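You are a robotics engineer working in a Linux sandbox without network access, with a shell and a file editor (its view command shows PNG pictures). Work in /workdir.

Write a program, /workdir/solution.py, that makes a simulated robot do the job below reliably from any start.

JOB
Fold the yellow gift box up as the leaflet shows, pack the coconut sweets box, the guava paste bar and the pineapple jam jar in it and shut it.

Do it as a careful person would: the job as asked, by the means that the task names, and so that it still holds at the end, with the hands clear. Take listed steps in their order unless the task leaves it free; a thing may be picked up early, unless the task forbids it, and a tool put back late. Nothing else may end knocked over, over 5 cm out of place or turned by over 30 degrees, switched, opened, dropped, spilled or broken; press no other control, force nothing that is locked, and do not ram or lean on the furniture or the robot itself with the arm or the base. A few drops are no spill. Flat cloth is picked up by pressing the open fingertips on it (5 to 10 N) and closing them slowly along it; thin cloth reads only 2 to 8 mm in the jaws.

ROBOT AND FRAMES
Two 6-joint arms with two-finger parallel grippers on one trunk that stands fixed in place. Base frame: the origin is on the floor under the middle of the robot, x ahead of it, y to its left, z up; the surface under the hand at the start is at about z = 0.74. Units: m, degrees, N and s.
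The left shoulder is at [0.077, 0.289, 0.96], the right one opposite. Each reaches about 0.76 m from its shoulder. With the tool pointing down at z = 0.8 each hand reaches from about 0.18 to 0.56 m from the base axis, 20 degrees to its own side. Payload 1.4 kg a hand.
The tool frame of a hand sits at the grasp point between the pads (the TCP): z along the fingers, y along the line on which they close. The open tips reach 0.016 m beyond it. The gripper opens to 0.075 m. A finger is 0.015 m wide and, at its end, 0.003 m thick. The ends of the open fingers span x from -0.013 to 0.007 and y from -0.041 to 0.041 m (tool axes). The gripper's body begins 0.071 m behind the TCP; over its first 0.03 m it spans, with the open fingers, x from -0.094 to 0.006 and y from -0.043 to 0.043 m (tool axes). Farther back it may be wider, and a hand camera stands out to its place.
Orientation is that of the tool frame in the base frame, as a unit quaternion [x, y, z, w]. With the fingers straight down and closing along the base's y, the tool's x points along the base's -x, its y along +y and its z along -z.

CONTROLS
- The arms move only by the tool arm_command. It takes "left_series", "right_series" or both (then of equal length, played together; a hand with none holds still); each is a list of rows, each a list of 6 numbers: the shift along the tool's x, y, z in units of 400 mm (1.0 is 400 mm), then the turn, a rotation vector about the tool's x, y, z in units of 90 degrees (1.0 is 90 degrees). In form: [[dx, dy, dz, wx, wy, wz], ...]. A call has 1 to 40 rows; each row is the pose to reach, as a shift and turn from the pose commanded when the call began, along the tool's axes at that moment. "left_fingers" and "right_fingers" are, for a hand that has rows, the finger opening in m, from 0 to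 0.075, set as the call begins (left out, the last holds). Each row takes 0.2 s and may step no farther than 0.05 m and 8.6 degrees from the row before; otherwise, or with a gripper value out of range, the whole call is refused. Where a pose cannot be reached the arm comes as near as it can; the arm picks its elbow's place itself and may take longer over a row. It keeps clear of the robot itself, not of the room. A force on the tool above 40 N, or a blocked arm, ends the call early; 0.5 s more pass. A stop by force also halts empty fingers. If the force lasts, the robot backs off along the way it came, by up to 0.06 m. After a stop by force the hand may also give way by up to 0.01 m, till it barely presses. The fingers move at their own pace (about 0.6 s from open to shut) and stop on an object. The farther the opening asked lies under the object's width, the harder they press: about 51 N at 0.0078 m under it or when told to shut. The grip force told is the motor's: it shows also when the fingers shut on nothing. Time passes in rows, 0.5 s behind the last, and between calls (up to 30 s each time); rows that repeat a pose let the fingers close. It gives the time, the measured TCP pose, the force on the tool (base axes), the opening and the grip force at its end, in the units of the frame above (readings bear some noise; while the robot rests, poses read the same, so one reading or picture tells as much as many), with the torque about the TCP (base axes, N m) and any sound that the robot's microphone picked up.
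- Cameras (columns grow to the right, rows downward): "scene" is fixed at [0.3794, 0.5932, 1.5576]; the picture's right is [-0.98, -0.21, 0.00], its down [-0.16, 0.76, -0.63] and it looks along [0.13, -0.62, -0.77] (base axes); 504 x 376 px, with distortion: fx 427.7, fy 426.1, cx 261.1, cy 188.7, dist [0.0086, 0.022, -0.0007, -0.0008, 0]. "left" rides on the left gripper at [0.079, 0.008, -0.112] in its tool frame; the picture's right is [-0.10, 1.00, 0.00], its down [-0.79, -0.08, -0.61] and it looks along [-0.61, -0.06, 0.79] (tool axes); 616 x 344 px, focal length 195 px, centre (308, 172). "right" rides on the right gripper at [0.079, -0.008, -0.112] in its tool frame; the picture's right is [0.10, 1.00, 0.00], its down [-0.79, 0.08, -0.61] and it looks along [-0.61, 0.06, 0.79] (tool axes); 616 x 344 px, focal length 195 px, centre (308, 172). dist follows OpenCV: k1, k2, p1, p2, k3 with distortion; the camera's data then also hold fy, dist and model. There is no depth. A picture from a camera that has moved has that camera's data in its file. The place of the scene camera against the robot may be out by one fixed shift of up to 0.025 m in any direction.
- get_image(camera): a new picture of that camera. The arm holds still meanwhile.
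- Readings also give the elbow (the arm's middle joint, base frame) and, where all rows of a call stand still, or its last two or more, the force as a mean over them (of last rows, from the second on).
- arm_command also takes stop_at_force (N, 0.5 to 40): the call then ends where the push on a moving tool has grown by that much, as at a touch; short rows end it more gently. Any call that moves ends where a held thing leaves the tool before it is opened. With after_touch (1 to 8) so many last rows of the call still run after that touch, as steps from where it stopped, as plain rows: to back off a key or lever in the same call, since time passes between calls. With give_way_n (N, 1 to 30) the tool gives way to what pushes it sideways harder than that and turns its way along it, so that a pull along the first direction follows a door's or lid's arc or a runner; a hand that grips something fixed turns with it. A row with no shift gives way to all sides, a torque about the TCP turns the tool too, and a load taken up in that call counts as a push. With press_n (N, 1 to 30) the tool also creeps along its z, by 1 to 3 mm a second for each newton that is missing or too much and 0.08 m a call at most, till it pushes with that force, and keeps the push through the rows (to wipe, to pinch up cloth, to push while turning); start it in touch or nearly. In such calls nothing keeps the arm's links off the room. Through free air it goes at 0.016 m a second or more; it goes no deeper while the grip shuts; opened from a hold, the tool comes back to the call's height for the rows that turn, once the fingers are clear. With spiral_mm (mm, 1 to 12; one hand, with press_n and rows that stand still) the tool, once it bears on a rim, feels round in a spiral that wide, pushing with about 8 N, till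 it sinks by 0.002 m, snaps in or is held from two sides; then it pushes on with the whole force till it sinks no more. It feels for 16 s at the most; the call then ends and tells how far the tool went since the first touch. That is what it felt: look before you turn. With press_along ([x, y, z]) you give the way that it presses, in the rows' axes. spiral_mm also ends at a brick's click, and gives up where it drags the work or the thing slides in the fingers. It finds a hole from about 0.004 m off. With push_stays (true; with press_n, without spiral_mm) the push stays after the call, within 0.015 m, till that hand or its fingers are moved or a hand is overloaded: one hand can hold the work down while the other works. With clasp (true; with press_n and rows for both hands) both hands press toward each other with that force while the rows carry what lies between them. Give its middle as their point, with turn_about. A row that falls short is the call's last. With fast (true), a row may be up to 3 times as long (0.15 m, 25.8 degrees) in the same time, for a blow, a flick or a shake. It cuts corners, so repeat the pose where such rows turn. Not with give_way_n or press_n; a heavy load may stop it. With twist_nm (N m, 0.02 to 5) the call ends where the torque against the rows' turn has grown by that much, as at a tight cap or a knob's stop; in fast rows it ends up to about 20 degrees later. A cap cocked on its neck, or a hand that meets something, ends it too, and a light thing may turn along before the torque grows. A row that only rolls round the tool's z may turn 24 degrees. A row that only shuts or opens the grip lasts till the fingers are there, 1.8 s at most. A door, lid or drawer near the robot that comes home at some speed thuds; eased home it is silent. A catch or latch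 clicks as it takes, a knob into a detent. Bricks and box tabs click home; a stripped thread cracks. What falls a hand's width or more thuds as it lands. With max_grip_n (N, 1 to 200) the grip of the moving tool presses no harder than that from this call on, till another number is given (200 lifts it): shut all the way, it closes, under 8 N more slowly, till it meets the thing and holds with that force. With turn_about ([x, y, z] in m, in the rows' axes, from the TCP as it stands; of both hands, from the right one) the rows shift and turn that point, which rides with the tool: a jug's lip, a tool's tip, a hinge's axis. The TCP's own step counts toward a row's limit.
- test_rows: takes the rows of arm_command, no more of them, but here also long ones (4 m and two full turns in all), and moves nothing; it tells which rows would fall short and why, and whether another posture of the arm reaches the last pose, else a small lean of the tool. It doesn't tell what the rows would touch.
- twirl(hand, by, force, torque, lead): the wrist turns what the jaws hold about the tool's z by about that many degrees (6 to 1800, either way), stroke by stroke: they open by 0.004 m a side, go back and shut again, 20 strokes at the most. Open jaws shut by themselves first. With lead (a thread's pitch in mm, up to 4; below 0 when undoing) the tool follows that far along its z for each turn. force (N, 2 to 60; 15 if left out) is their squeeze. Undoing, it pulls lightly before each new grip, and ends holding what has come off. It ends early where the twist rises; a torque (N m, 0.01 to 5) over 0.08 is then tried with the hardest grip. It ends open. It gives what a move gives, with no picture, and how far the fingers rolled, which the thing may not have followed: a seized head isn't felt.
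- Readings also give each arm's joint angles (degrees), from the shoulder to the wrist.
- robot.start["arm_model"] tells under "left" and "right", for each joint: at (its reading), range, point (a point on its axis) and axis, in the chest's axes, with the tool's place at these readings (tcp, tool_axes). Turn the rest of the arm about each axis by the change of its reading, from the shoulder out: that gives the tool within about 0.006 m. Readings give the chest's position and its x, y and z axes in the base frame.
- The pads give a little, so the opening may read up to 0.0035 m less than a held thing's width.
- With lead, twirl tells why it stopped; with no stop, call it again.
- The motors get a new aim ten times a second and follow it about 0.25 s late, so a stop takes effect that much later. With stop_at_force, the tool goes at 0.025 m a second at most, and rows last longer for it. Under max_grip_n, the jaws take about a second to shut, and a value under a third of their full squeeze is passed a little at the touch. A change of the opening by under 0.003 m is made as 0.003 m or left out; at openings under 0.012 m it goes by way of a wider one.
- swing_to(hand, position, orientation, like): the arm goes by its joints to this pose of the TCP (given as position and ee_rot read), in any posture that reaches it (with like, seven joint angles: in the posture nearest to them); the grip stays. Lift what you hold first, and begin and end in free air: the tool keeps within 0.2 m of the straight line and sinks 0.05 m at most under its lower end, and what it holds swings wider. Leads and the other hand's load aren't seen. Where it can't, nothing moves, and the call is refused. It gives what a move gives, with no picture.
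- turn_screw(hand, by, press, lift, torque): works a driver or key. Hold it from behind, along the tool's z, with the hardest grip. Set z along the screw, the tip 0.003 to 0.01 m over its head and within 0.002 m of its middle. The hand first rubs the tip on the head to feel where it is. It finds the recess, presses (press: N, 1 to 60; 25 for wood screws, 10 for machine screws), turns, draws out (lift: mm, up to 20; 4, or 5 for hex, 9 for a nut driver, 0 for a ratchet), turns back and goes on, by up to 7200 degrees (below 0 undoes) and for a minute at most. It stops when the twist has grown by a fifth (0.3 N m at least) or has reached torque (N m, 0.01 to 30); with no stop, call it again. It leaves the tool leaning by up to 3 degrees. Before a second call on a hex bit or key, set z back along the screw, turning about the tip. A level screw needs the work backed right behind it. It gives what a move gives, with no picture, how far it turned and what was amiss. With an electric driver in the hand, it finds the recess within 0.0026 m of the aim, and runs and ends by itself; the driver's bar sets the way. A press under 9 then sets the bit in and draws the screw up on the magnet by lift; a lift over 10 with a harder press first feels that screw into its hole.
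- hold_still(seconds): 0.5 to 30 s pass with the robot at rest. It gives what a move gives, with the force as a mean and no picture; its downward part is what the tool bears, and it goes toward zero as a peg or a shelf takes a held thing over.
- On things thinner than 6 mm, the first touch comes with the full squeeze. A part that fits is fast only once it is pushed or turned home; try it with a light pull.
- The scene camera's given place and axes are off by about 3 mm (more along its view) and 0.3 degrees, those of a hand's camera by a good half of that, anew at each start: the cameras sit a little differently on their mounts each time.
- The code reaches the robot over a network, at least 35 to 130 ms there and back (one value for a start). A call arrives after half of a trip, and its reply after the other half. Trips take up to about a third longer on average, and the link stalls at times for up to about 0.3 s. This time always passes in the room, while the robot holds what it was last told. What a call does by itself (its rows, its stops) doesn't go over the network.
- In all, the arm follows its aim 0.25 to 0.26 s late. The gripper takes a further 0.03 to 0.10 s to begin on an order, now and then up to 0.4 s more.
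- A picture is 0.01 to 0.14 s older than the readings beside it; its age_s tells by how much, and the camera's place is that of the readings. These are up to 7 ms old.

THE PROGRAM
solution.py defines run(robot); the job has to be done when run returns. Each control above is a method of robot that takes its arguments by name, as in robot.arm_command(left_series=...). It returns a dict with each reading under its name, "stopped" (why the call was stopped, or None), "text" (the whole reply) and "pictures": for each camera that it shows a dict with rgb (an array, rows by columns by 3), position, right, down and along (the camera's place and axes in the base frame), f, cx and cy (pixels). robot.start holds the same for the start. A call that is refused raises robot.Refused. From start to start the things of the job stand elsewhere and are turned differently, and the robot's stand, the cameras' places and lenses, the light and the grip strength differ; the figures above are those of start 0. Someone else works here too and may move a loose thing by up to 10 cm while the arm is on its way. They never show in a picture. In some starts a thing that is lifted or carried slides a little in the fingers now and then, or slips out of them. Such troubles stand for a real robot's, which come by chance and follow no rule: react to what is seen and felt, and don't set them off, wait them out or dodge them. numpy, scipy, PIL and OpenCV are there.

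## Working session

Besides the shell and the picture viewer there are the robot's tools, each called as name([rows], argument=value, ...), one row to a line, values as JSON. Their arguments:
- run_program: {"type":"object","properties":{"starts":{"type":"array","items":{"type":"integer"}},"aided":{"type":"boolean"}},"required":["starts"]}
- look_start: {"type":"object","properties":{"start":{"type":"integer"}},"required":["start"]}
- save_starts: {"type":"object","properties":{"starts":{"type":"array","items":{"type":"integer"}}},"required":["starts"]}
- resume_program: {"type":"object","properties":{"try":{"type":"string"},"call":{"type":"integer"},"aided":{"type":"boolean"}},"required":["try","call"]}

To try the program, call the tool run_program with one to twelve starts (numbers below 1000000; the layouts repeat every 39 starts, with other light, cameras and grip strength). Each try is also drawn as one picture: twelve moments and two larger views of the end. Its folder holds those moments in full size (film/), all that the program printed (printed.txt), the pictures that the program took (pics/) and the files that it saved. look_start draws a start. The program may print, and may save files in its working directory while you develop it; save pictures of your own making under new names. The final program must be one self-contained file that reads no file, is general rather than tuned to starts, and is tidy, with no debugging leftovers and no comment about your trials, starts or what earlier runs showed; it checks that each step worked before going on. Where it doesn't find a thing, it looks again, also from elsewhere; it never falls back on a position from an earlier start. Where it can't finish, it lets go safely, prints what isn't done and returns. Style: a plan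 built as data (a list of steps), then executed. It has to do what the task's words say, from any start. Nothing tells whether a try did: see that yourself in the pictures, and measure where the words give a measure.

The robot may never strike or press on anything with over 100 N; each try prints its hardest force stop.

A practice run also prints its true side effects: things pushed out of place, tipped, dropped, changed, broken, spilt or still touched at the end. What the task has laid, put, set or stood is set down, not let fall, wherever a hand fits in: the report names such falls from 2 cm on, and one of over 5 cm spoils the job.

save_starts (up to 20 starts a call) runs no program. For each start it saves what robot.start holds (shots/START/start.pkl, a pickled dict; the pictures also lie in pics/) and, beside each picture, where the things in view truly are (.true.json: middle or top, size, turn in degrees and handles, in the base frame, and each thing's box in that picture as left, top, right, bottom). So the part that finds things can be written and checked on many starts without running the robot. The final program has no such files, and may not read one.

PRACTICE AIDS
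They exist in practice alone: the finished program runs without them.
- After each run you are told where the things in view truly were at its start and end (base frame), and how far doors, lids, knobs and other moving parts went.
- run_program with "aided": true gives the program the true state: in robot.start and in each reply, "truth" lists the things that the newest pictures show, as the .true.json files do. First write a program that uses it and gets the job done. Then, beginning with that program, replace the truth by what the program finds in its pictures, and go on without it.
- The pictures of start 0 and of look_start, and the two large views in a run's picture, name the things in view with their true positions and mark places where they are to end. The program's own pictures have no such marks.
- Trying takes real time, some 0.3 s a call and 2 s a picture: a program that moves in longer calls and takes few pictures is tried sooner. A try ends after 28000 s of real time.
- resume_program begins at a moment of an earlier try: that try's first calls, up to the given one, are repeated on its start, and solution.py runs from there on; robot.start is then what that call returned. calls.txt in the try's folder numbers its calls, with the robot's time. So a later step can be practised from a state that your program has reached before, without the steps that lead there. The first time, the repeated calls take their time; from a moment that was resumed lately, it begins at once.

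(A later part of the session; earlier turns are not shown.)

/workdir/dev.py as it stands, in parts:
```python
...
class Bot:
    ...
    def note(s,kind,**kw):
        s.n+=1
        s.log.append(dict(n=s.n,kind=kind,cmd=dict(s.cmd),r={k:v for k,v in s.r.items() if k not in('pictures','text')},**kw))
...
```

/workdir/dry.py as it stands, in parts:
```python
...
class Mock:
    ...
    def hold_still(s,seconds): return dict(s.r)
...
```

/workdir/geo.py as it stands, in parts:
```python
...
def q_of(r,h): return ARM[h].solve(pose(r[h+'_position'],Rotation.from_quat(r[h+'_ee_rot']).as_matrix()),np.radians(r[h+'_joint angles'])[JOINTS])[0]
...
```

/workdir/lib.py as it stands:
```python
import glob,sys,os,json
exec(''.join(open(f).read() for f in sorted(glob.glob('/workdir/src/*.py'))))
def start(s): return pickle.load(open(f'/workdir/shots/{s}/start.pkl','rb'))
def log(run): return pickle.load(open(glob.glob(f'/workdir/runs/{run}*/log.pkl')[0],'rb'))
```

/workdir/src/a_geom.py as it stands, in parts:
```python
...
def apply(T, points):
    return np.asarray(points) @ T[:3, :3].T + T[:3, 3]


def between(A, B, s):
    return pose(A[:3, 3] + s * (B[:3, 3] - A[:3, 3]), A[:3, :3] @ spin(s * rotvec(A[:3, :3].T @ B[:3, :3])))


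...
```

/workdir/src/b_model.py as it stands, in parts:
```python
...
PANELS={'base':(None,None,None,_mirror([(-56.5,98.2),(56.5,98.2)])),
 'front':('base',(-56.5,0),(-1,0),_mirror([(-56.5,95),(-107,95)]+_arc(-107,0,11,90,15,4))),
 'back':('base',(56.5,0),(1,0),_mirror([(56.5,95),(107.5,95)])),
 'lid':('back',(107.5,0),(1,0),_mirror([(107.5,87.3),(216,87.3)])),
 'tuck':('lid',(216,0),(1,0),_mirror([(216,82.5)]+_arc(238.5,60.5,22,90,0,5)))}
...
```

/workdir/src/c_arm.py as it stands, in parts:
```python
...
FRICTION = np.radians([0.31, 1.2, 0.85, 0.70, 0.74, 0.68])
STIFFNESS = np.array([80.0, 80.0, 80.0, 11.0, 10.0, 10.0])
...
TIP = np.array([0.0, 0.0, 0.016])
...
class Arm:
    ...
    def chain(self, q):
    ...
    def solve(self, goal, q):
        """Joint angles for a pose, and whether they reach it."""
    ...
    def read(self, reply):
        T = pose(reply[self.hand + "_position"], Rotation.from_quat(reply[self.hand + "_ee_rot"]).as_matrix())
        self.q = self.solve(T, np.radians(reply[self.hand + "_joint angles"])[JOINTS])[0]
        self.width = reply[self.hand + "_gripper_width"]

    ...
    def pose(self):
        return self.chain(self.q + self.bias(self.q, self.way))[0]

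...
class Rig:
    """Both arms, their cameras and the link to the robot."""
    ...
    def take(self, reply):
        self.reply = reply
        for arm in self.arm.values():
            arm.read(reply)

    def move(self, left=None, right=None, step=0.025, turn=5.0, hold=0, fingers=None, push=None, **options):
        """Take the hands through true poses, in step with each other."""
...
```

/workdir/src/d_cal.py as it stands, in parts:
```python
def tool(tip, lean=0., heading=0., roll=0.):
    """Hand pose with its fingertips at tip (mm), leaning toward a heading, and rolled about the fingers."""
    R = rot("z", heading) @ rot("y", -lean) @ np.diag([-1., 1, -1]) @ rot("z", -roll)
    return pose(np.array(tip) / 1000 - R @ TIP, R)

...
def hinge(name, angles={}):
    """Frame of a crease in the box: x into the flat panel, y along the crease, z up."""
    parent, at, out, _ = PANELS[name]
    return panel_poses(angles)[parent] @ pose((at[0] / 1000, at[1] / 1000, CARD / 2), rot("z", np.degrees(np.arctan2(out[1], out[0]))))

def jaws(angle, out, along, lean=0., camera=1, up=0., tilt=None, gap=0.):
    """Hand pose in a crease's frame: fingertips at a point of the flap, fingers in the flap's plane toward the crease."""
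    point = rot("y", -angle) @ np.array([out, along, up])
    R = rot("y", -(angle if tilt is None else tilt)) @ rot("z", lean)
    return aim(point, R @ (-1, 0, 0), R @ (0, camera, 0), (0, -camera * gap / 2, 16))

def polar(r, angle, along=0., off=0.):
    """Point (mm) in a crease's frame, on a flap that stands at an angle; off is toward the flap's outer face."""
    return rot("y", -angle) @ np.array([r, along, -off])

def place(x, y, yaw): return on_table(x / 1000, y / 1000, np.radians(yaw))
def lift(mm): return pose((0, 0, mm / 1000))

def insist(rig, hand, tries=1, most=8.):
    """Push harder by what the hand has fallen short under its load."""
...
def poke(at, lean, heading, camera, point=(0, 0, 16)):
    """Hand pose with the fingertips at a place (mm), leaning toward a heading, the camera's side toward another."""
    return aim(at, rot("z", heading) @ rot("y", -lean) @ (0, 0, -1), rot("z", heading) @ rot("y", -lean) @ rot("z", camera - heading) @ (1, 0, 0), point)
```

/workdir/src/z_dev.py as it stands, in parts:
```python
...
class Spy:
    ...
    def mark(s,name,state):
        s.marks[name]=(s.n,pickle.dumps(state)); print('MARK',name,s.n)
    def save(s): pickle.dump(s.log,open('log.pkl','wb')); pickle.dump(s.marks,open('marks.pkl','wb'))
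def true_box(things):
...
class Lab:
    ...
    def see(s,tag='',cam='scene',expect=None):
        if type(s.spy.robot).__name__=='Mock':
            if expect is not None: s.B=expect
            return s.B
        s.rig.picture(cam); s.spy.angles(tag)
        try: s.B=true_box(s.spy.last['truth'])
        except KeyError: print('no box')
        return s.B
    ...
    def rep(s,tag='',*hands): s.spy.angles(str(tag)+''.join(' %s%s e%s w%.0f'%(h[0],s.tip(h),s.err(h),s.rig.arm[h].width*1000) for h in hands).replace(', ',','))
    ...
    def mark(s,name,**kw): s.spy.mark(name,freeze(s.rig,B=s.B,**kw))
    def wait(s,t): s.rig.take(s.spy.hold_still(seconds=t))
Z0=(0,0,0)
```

View /workdir/v/a.png

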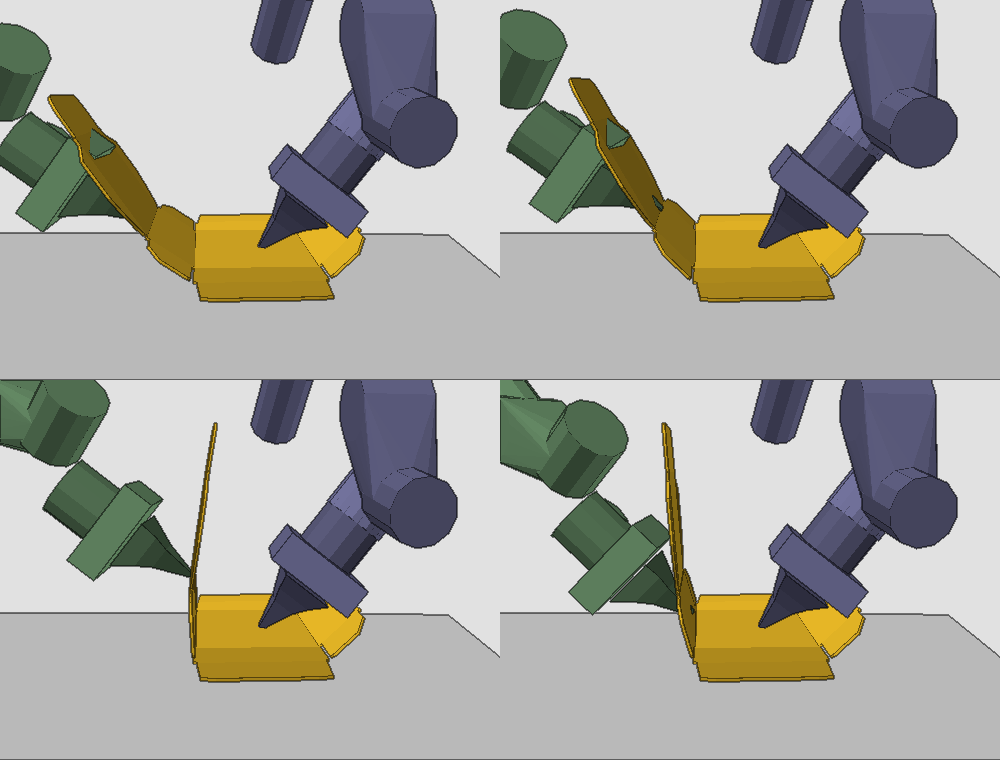

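```bash
cd /workdir && cat > e20.py <<'E'
def run(robot):
    X=Lab(robot,'036_start7','held'); rig=X.rig; L,R=rig.arm['left'],rig.arm['right']
    try:
        B=X.B; H=B@hinge('back')
        W=lambda p,lean=55: H@poke(p,lean,180,-90)
        rig.move(left=L.goal,push={'left':(0,0,-12)})
        E=lambda f: polar(200,f)+(-16,0,-19)
        rig.move(right=[W(p) for p in (E(15),E(30),polar(175,45),polar(173,60))]+[W(polar(171,t),65) for t in (75,90,100)],step=.02,hold=2); X.rep('','left','right')
        rig.move(right=[W(polar(173,t),65) for t in (85,70,55)]+[W(polar(190,40),65),W(polar(170,22),72)],step=.02); X.rep('free','left','right')
        rig.move(right=W(polar(42,40,0,12),72)); X.rep('free','left','right')
        def bend(t,F=2.):
            rig.move(right=W(polar(42,t,0,3),min(72,185-t)),push={'right':H[:3,:3]@polar(0,t,0,-F)},step=.008,hold=1)
        for dwell in (0,30,90):
            for t in (60,80,100,120,140):
                bend(t,min(2.5,t/40))
                if not dwell: X.rep(t,'left','right')
            insist(rig,'right'); X.rep('insist','right')
            for k in range(dwell//30): X.wait(30)
            for t,F in ((120,2),(100,1),(80,0),(55,0)): bend(t,F)
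            X.rep('rest')
            if dwell==0: X.mark('b0')
        rig.move(right=W((90,0,50),60));rig.move(left=L.goal,push={'left':Z0}); rig.move(left=L.goal@pose((0,0,-.09)))
        X.see('done',cam='left'); X.mark('back')
    finally: X.spy.save()
E
./mk e20.py && python3 dry.py 036 68 G 2>&1 | tail -8 | cut -c1-200
```

```text
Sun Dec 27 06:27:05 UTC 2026
dry ok
```

resume_program(try="036_start7", call=68, aided=true)

```text
start 7: the program ran to its end; ended at 300 s after 42 calls; force stops 0; side effects: none; picture: runs/037_start7/film.png
truly, at the start (base frame, m): yellow gift box middle [0.481, 0.098, 0.741], turned -84.0 degrees; coconut sweets box middle [0.59, -0.188, 0.765], turned -86.0 degrees; yellow gift box inside top [0.485, 0.099, 0.743], turned -84.0 degrees; guava paste bar middle [0.505, -0.188, 0.762], turned -86.0 degrees; pineapple jam jar middle [0.423, -0.189, 0.769], turned -89.0 degrees; yellow gift box front wall middle [0.399, 0.09, 0.741], turned to 0.0 degrees (shut 90.0, open 0.0); yellow gift box left front ear middle [0.389, 0.209, 0.741], turned to -0.0 degrees (shut 90.0, open 0.0); yellow gift box right front ear middle [0.412, -0.029, 0.741], turned to -0.0 degrees (shut 90.0, open 0.0); yellow gift box left outer wall middle [0.469, 0.222, 0.741], turned to -0.0 degrees (shut 90.0, open 0.0); yellow gift box left wall top middle [0.466, 0.25, 0.741], turned to 0.0 degrees (shut 90.0, open 0.0); sweets board middle [0.505, -0.188, 0.745], turned -89.0 degrees; yellow gift box left inner wall middle [0.463, 0.278, 0.741], turned to 0.0 degrees (shut 90.0, open 0.0); yellow gift box right inner wall middle [0.498, -0.082, 0.741], turned to 0.0 degrees (shut 90.0, open 0.0); yellow gift box right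 outer wall middle [0.493, -0.025, 0.741], turned to -0.0 degrees (shut 90.0, open 0.0); yellow gift box right wall top middle [0.496, -0.054, 0.741], turned to 0.0 degrees (shut 90.0, open 0.0); yellow gift box back wall middle [0.563, 0.106, 0.741], turned to -0.0 degrees (shut 90.0, open 0.0)
truly, at the end (base frame, m): yellow gift box middle [0.388, 0.267, 0.741], turned 178.0 degrees; coconut sweets box middle [0.59, -0.188, 0.765], turned -86.0 degrees; yellow gift box inside top [0.388, 0.263, 0.743], turned 178.0 degrees; yellow gift box lid middle [0.384, 0.13, 0.81], turned to 5.0 degrees (shut 90.0, open 0.0); yellow gift box front wall middle [0.391, 0.342, 0.759], turned to 42.5 degrees (shut 90.0, open 0.0); yellow gift box tuck flap middle [0.382, 0.075, 0.863], turned to 1.2 degrees (shut 90.0, open 0.0); yellow gift box back wall middle [0.386, 0.191, 0.757], turned to 38.0 degrees (shut 90.0, open 0.0); yellow gift box left lid wing middle [0.489, 0.126, 0.811], turned to 0.5 degrees (shut 90.0, open 0.0); yellow gift box right lid wing middle [0.278, 0.133, 0.812], turned to 0.9 degrees (shut 90.0, open 0.0); yellow gift box left back ear middle [0.505, 0.188, 0.756], turned to 0.0 degrees (shut 90.0, open 0.0); yellow gift box right back ear middle [0.266, 0.196, 0.757], turned to 1.1 degrees (shut 90.0, open 0.0); yellow gift box right outer wall middle [0.264, 0.272, 0.742], turned to 0.3 degrees (shut 90.0, open 0.0); yellow gift box left outer wall middle [0.512, 0.263, 0.742], turned to 0.2 degrees (shut 90.0, open 0.0); yellow gift box right wall top middle [0.236, 0.272, 0.742], turned to -0.0 degrees (shut 90.0, open 0.0); yellow gift box right inner wall middle [0.207, 0.273, 0.742], turned to -0.0 degrees (shut 90.0, open 0.0); sweets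 board middle [0.505, -0.188, 0.745], turned -89.0 degrees
truly, parts that move: yellow gift box front wall turns from 90 (shut) to 0 (open) degrees: 0 at the start, 0 to 55.1 on the way, 42.5 at the end; yellow gift box left front ear turns from 90 (shut) to 0 (open) degrees: -0 at the start, -0 to -0 on the way, -0 at the end; yellow gift box right front ear turns from 90 (shut) to 0 (open) degrees: -0 at the start, -0 to -0 on the way, -0 at the end; yellow gift box left outer wall turns from 90 (shut) to 0 (open) degrees: -0 at the start, -0 to 0.3 on the way, 0.2 at the end; yellow gift box left wall top turns from 90 (shut) to 0 (open) degrees: 0 at the start, 0 to 0 on the way, 0 at the end; yellow gift box left inner wall turns from 90 (shut) to 0 (open) degrees: 0 at the start, 0 to 0 on the way, 0 at the end; yellow gift box right inner wall turns from 90 (shut) to 0 (open) degrees: 0 at the start, 0 to 0 on the way, -0 at the end; yellow gift box right outer wall turns from 90 (shut) to 0 (open) degrees: -0 at the start, -0 to 1 on the way, 0.3 at the end
70  l[-18,-1,0] e[-2,-1,-3] w0 r[30,0,171] e[3,0,1] w0 [0.389, 0.261, 0.741] -180.0 0 bw=88 fw=43 l=16
71 free l[-18,-1,0] e[-2,-1,-3] w0 r[216,-3,59] e[2,-3,-6] w0 [0.389, 0.261, 0.741] -180.0 0 bw=39 fw=43 l=6
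72 free l[-18,-1,0] e[-2,-1,-3] w0 r[96,-1,22] e[-1,-1,3] w0 [0.389, 0.261, 0.741] -180.0 0 bw=39 fw=43 l=6
73 60 l[-18,-1,0] e[-2,-1,-3] w0 r[81,-1,32] e[1,-1,-4] w0 [0.389, 0.261, 0.741] -180.0 0 bw=46 fw=43 l=5
74 80 l[-18,-1,0] e[-2,-1,-3] w0 r[70,-1,33] e[3,-1,-9] w0 [0.389, 0.261, 0.741] -180.0 0 bw=61 fw=43 l=5
75 100 l[-18,-1,1] e[-2,-1,-2] w0 r[60,0,30] e[8,0,-13] w0 [0.389, 0.261, 0.741] -180.0 0 bw=74 fw=43 l=5
76 120 l[-20,-1,0] e[-4,0,-3] w0 r[55,2,14] e[17,2,-26] w0 [0.389, 0.264, 0.741] -179.0 0 bw=59 fw=43 l=5
77 140 l[-21,0,0] e[-5,0,-3] w0 r[49,2,6] e[23,2,-24] w0 [0.389, 0.265, 0.741] -179.0 0 bw=70 fw=43 l=9
78 insist r[47,1,9] e[21,1,-22] w0 [0.389, 0.266, 0.741] -180.0 0 bw=70 fw=43 l=9
82 rest [0.389, 0.267, 0.741] -180.0 0 bw=39 fw=43 l=5
MARK b0 82
88 insist r[46,2,11] e[20,2,-20] w0 [0.388, 0.267, 0.743] -180.0 1 bw=70 fw=43 l=8
93 rest [0.388, 0.273, 0.741] 179.0 0 bw=39 fw=43 l=5
99 insist r[43,2,13] e[16,2,-18] w0 [0.388, 0.273, 0.742] 179.0 0 bw=70 fw=43 l=7
106 rest [0.388, 0.277, 0.741] 178.0 0 bw=39 fw=43 l=5
110 done [0.388, 0.267, 0.741] 178.0 0 bw=38 fw=42 l=5
MARK back 110
```

```bash
cd /workdir && cat > b9.py <<'E'
from chk import *
np.set_printoptions(precision=1)
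def forces(run,h,ns):
  for e in log(run):
    if e['n'] in ns and 'left_position' in e['r']:
        a=ARM[h]; q=q_of(e['r'],h); qc=a.solve(e['arm'][h]['command'],q)[0]; B=true_box(e['r']['truth'])
        tau=STIFFNESS*(qc-q-FRICTION*e['arm'][h]['way']); T,p,ax=a.chain(q); J=np.cross(ax,apply(T,TIP)-p); w=1/(STIFFNESS*FRICTION)
        F=np.linalg.lstsq(J*w[:,None],tau*w,rcond=None)[0]
        print(run,e['n'],'F',B[:3,:3].T@F,'read',-B[:3,:3].T@e['r'][h+'_wrist_force'],'dq',np.degrees(qc-q-FRICTION*e['arm'][h]['way']))
if __name__=='__main__': forces(sys.argv[1],sys.argv[2],eval(sys.argv[3]))
E
python3 b9.py 035 right "range(69,73)"; python3 b9.py 037 right "range(70,78)"
```

```text
035 69 F [-4.6  0.2 -0.5] read [-3.7  2.4  0.6] dq [ 1.1  0.6 -0.8 -2.4 -0.6  0.3]
035 70 F [-7.   0.6 -1.7] read [-7.6  2.5 -3.5] dq [ 1.6  0.6 -0.7 -3.   0.4  0.5]
035 71 F [-4.3  0.1 -2.4] read [-4.9  2.5 -3.5] dq [ 1.1  0.9 -0.2 -0.8  1.   0.2]
035 72 F [-1.2 -0.7 -2.9] read [-4.3  3.6 -2.8] dq [ 0.6  1.8 -1.1  1.8  0.9 -0.4]
037 70 F [-1.  -0.  -0.6] read [-4.2  2.  -0.8] dq [ 0.3  0.6 -0.9  0.3  0.3  0.2]
037 71 F [-1.4  1.4  2.9] read [ 0.3 -0.6  0. ] dq [-0.   0.1 -0.1 -2.8 -0.8  0.6]
037 72 F [-0.2  0.4 -0.1] read [-1.7  1.4 -1.8] dq [-0.1  0.3  0.   0.   0.5  0.7]
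037 73 F [-1.4  0.   0.4] read [-1.6 -0.2  1.2] dq [ 0.3 -1.1 -0.1 -0.6  0.1  0.2]
037 74 F [-2.1 -0.2  0.8] read [-4.   1.7 -0.4] dq [ 0.6 -0.9 -0.8 -1.  -0.3  0.5]
037 75 F [-4.4 -0.3  0.3] read [-6.3  1.9 -0.3] dq [ 1.1 -0.4 -1.3 -1.4  0.   0.5]
037 76 F [-6.3 -0.3 -0.1] read [-6.4  0.7  0.8] dq [ 1.6 -0.8 -1.1 -2.5 -0.4  0.7]
037 77 F [-5.6 -0.4 -1.9] read [-9.1  2.5 -0.2] dq [ 1.6  0.  -1.5 -2.6 -0.9  0.9]
```

```bash
cd /workdir && python3 - <<'E'
s=open('e20.py').read()
s=s.replace("polar(42,40,0,12)","polar(68,38,0,10)").replace("polar(42,t,0,3)","polar(68,t,0,3)").replace("bend(t,min(2.5,t/40))","bend(t,min(2.3,t/45))").replace("(60,80,100,120,140)","(60,80,100,120,145)").replace("min(72,185-t)","min(70,190-t)").replace("W((90,0,50),60)","W((110,0,60),60)")
open('e20.py','w').write(s)
E
./mk e20.py && python3 dry.py 036 68 G 2>&1 | tail -8 | cut -c1-200
```

```text
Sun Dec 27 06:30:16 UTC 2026
dry ok
```

resume_program(try="036_start7", call=68, aided=true)

```text
start 7: the program ran to its end; ended at 304 s after 42 calls; force stops 0; side effects: none; picture: runs/038_start7/film.png
truly, at the start (base frame, m): yellow gift box middle [0.481, 0.098, 0.741], turned -84.0 degrees; coconut sweets box middle [0.59, -0.188, 0.765], turned -86.0 degrees; yellow gift box inside top [0.485, 0.099, 0.743], turned -84.0 degrees; guava paste bar middle [0.505, -0.188, 0.762], turned -86.0 degrees; pineapple jam jar middle [0.423, -0.189, 0.769], turned -89.0 degrees; yellow gift box front wall middle [0.399, 0.09, 0.741], turned to 0.0 degrees (shut 90.0, open 0.0); yellow gift box left front ear middle [0.389, 0.209, 0.741], turned to -0.0 degrees (shut 90.0, open 0.0); yellow gift box right front ear middle [0.412, -0.029, 0.741], turned to -0.0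 degrees (shut 90.0, open 0.0); yellow gift box left outer wall middle [0.469, 0.222, 0.741], turned to -0.0 degrees (shut 90.0, open 0.0); yellow gift box left wall top middle [0.466, 0.25, 0.741], turned to 0.0 degrees (shut 90.0, open 0.0); sweets board middle [0.505, -0.188, 0.745], turned -89.0 degrees; yellow gift box left inner wall middle [0.463, 0.278, 0.741], turned to 0.0 degrees (shut 90.0, open 0.0); yellow gift box right inner wall middle [0.498, -0.082, 0.741], turned to 0.0 degrees (shut 90.0, open 0.0); yellow gift box right outer wall middle [0.493, -0.025, 0.741], turned to -0.0 degrees (shut 90.0, open 0.0); yellow gift box right wall top middle [0.496, -0.054, 0.741], turned to 0.0 degrees (shut 90.0, open 0.0); yellow gift box back wall middle [0.563, 0.106, 0.741], turned to -0.0 degrees (shut 90.0, open 0.0)
truly, at the end (base frame, m): yellow gift box middle [0.39, 0.266, 0.741], turned 179.0 degrees; coconut sweets box middle [0.59, -0.188, 0.765], turned -86.0 degrees; yellow gift box inside top [0.39, 0.262, 0.743], turned 179.0 degrees; yellow gift box front wall middle [0.391, 0.342, 0.759], turned to 42.5 degrees (shut 90.0, open 0.0); yellow gift box lid middle [0.388, 0.191, 0.846], turned to 2.0 degrees (shut 90.0, open 0.0); yellow gift box back wall middle [0.388, 0.205, 0.767], turned to 78.6 degrees (shut 90.0, open 0.0); yellow gift box right front ear middle [0.272, 0.344, 0.758], turned to -0.0 degrees (shut 90.0, open 0.0); yellow gift box tuck flap middle [0.387, 0.179, 0.922], turned to 1.1 degrees (shut 90.0, open 0.0); yellow gift box left lid wing middle [0.493, 0.188, 0.847], turned to 0.4 degrees (shut 90.0, open 0.0); yellow gift box right lid wing middle [0.282, 0.194, 0.847], turned to 0.9 degrees (shut 90.0, open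 0.0); yellow gift box left outer wall middle [0.514, 0.263, 0.742], turned to 0.1 degrees (shut 90.0, open 0.0); yellow gift box right outer wall middle [0.266, 0.27, 0.741], turned to -0.3 degrees (shut 90.0, open 0.0); yellow gift box left back ear middle [0.508, 0.202, 0.765], turned to -1.1 degrees (shut 90.0, open 0.0); yellow gift box right back ear middle [0.269, 0.208, 0.765], turned to -1.1 degrees (shut 90.0, open 0.0); yellow gift box right wall top middle [0.237, 0.27, 0.741], turned to -0.0 degrees (shut 90.0, open 0.0); yellow gift box right inner wall middle [0.208, 0.271, 0.741], turned to -0.0 degrees (shut 90.0, open 0.0)
truly, parts that move: yellow gift box front wall turns from 90 (shut) to 0 (open) degrees: 0 at the start, 0 to 42.6 on the way, 42.5 at the end; yellow gift box left front ear turns from 90 (shut) to 0 (open) degrees: -0 at the start, -0 to -0 on the way, -0 at the end; yellow gift box right front ear turns from 90 (shut) to 0 (open) degrees: -0 at the start, -0 to -0 on the way, -0 at the end; yellow gift box left outer wall turns from 90 (shut) to 0 (open) degrees: -0 at the start, -0 to 0.2 on the way, 0.1 at the end; yellow gift box left wall top turns from 90 (shut) to 0 (open) degrees: 0 at the start, 0 to 0 on the way, 0 at the end; yellow gift box left inner wall turns from 90 (shut) to 0 (open) degrees: 0 at the start, 0 to 0 on the way, 0 at the end; yellow gift box right inner wall turns from 90 (shut) to 0 (open) degrees: 0 at the start, 0 to 0 on the way, -0 at the end; yellow gift box right outer wall turns from 90 (shut) to 0 (open) degrees: -0 at the start, -0.3 to 0.7 on the way, -0.3 at the end
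70  l[-18,-1,0] e[-2,0,-3] w0 r[30,0,171] e[3,0,1] w0 [0.389, 0.261, 0.741] -180.0 0 bw=88 fw=43 l=16
71 free l[-18,-1,0] e[-2,0,-3] w0 r[216,-3,59] e[2,-3,-6] w0 [0.389, 0.261, 0.741] -180.0 0 bw=39 fw=43 l=6
72 free l[-17,-1,0] e[-2,0,-3] w0 r[118,-3,35] e[1,-3,0] w0 [0.389, 0.261, 0.741] -180.0 0 bw=39 fw=43 l=6
73 60 l[-17,-1,0] e[-2,0,-3] w0 r[93,-1,55] e[0,-1,-4] w0 [0.389, 0.261, 0.741] -180.0 0 bw=52 fw=43 l=6
74 80 l[-17,-1,0] e[-2,0,-3] w0 r[72,0,66] e[1,0,-2] w0 [0.389, 0.261, 0.741] -180.0 0 bw=73 fw=43 l=6
75 100 l[-18,-1,0] e[-2,0,-3] w0 r[50,1,68] e[2,1,-1] w0 [0.389, 0.261, 0.741] -180.0 0 bw=92 fw=43 l=6
76 120 l[-18,-1,0] e[-2,0,-3] w0 r[27,2,62] e[2,2,0] w0 [0.389, 0.261, 0.741] -180.0 0 bw=114 fw=43 l=6
77 145 l[-19,0,0] e[-4,0,-3] w0 r[5,3,53] e[2,3,10] w0 [0.389, 0.264, 0.741] -179.0 0 bw=134 fw=43 l=-2
78 insist r[4,3,52] e[2,3,9] w0 [0.389, 0.264, 0.741] -179.0 0 bw=135 fw=43 l=-3
82 rest [0.389, 0.264, 0.741] -179.0 0 bw=70 fw=43 l=3
MARK b0 82
88 insist r[3,1,53] e[1,1,10] w0 [0.389, 0.264, 0.741] -180.0 0 bw=136 fw=43 lbe=-2 l=-3 rbe=-2
93 rest [0.389, 0.266, 0.741] 180.0 0 bw=79 fw=43 l=2
99 insist r[3,-1,50] e[1,-1,7] w0 [0.389, 0.266, 0.741] 180.0 0 bw=135 fw=43 lbe=-2 l=-3 rbe=-2
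106 rest [0.389, 0.269, 0.741] 179.0 0 bw=79 fw=42 l=2
110 done [0.39, 0.266, 0.741] 179.0 0 bw=79 fw=42 l=2
MARK back 110
```

```bash
cd /workdir
cat > src/f_steps.py <<'E'
# ---------------------------------------------------------------- steps

SIDES = {"L": 1, "R": -1}
WORKER = {"L": "left", "R": "right"}
OTHER = {"left": "right", "right": "left"}
SIGN = {"left": 1, "right": -1}
NO_PUSH = (0, 0, 0)
PARK = {"left": tool((330, 330, 930), 15, -20), "right": tool((330, -230, 930), 15, 20)}


class Job:
    def __init__(self, robot):
        self.rig = Rig(robot)
        self.box = None
        self.angle = {}
        self.grip = {}

    def move(self, hand, path=None, opening=None, push=None, **options):
        if opening is not None:
            options["fingers"] = {hand: opening / 1000}
        if push is not None:
            options["push"] = {hand: push}
        return self.rig.move(**{hand: path}, **options)

    def crease(self, name):
        return self.box @ hinge(name, self.angle)

    def wait(self, seconds):
        self.rig.take(self.rig.robot.hold_still(seconds=seconds))

    def at_front(self, hand, angle=None, out=22, box=None):
        """Pose of the hand that holds the front wall."""
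        angle = self.angle["front"] if angle is None else angle
        return (self.box if box is None else box) @ hinge("front") @ jaws(angle, out, *self.grip[hand])


def take_front(job, hand, v, lean, camera):
    job.grip[hand] = (-v, lean, camera)
    T = job.at_front(hand)
    job.move(hand, [lift(25) @ T @ pose((0, 0, -.06)), T @ pose((0, 0, -.045))], opening=30, hold=1)
    job.move(hand, T, step=.012, hold=1)
    job.move(hand, opening=0, hold=4, max_grip_n=40)
    job.note("pinch", hand)


def leave_front(job, hand):
    job.move(hand, job.at_front(hand), push=NO_PUSH, hold=1)
    job.move(hand, opening=22, hold=2)
    T = job.at_front(hand)
    job.move(hand, [T @ pose((0, 0, -.045)), lift(25) @ T @ pose((0, 0, -.06))], step=.015)
    del job.grip[hand]


def carry(job, hand, goal):
    job.move(hand, [job.at_front(hand, box=between(job.box, goal, s)) for s in (.25, .5, .75, 1)], push=NO_PUSH, hold=1)
    job.box = goal


def park(job, hand):
    job.move(hand, PARK[hand], push=NO_PUSH, step=.04, turn=8)


def overbend_front(job):
    job.move("left", [job.at_front("left", a, 24) for a in (70, 90, 110, 130, 148)], push=(0, 0, -2), hold=1)
    job.note("bent", "left")
    job.wait(20)
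    job.move("left", [job.at_front("left", a, 24) for a in (130, 110, 90)])
    job.angle["front"] = 85


def fold_back(job):
    carry(job, "left", place(388, 255, -90))
    a = job.angle["front"]
    W = lambda p, lean=55: job.crease("back") @ poke(p, lean, 180, -90)
    job.rig.move(left=lift(32) @ job.at_front("left", a - 19), right=W((230, 0, 70)), fingers={"right": 0})
    job.move("right", W((218, 0, 14)), hold=1)
    job.move("right", W((190, 0, 6)), step=.012, hold=1)
    job.move("left", job.at_front("left", a - 6), step=.01)
    leave_front(job, "left")
    D = lambda z, lean=33: job.box @ poke((-8, 0, z), lean, 0, -90)
    job.move("left", D(85), opening=0)
    job.move("left", D(25), hold=1)
    job.move("left", D(3), step=.008)
    job.move("left", [D(3)] * 2, push=(0, 0, -12))
    job.look("right")
    edge = [polar(200, t) + (-16, 0, -19) for t in (15, 30)]
    job.move("right", [W(p) for p in edge + [polar(175, 45), polar(173, 60)]] + [W(polar(171, t), 65) for t in (75, 90, 100)], step=.02, hold=2)
    job.move("right", [W(polar(173, t), 65) for t in (85, 70, 55)] + [W(polar(190, 40), 65), W(polar(170, 22), 72), W(polar(68, 38, 0, 10), 70)], step=.02)
    def bend(t, force):
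        job.move("right", W(polar(68, t, 0, 3), min(70, 190 - t)), push=job.crease("back")[:3, :3] @ polar(0, t, 0, -force), step=.008)
    for t in (60, 80, 100, 120, 140):
        bend(t, min(2.3, t / 45))
    job.wait(20)
    job.note("bent", "left", "right")
    for t, force in ((120, 2), (100, 1), (70, 0)):
        bend(t, force)
    job.angle["back"] = 77
    job.move("right", [W((70, 0, 70), 60), W((130, 0, 130), 45)])
    job.move("left", D(3), push=NO_PUSH)
    job.move("left", lift(25) @ D(3) @ pose((0, 0, -.08)))
    job.look("left")


def hold_for(job, hand, goal):
    """Take the front wall near its end on the hand's own side, and bring the box to a place."""
    s = SIGN[hand]
    take_front(job, hand, s * 55, s * -25, -s)
    carry(job, hand, goal)


def turn_back(job):
    take_front(job, "left", 0, 0, 1)
    park(job, "right")
    carry(job, "left", place(410, 200, -10))
    leave_front(job, "left")
    job.move("left", job.box @ tool((-56, 0, 110)))
    job.look("scene")


def fold_ear(job, name):
    side, back = name[-1], name[0] == "b"
    hand, s = WORKER[side], SIDES[side]
    H = job.crease(name)
    up = np.sign(H[2, 1])
    def at(t, off=3., r=35):
        along = up * 26 + (H[:3, :3].T @ (job.box @ hinge(PANELS[name][0]))[:3, 3])[1] - (H[:3, :3].T @ H[:3, 3])[1] * 1
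        return apply(inv(job.box) @ H, polar(r, t, 0, off) / 1000) * 1000
E
python3 - <<'E'
import sys; sys.path.insert(0,'/workdir')
from lib import *
print(hinge('bearR',{'back':90}).round(3)); print(hinge('fearL',{'front':90}).round(3))
E
```

```text
[[ 0.     0.    -1.     0.056]
 [-1.     0.     0.    -0.095]
 [ 0.     1.     0.    -0.055]
 [ 0.     0.     0.     1.   ]]
[[ 0.    -0.     1.    -0.056]
 [ 1.     0.     0.     0.095]
 [-0.     1.     0.    -0.055]
 [ 0.     0.     0.     1.   ]]
```

```bash
cd /workdir && ls && wc -l src/*.py && cat mk
```

```text
__pycache__
a1.py
a10.py
a2.py
a3.py
a4.py
a5.py
a6.py
a7.py
a8.py
a9.py
b1.py
b2.py
b3.py
b4.py
b5.py
b6.py
b7.py
b8.py
b9.py
blank.py
calib.pkl
chk.py
dev.py
dry.py
e1.py
e10.py
e11.py
e12.py
e13.py
e14.py
e15.py
e16.py
e17.py
e18.py
e19.py
e2.py
e20.py
e3.py
e4.py
e5.py
e6.py
e7.py
e8.py
e9.py
flat.py
geo.py
goods.pkl
kin.py
leaf.py
lib.py
mk
model.py
pics
pics.py
runs
shots
solution.py
src
start0
top.py
v
   65 src/a_geom.py
   68 src/b_model.py
  168 src/c_arm.py
   76 src/d_cal.py
  127 src/f_steps.py
   64 src/z_dev.py
  568 total
#!/bin/bash
cd /workdir; cat src/*.py "$@" > solution.py; python3 -m py_compile solution.py; date
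```

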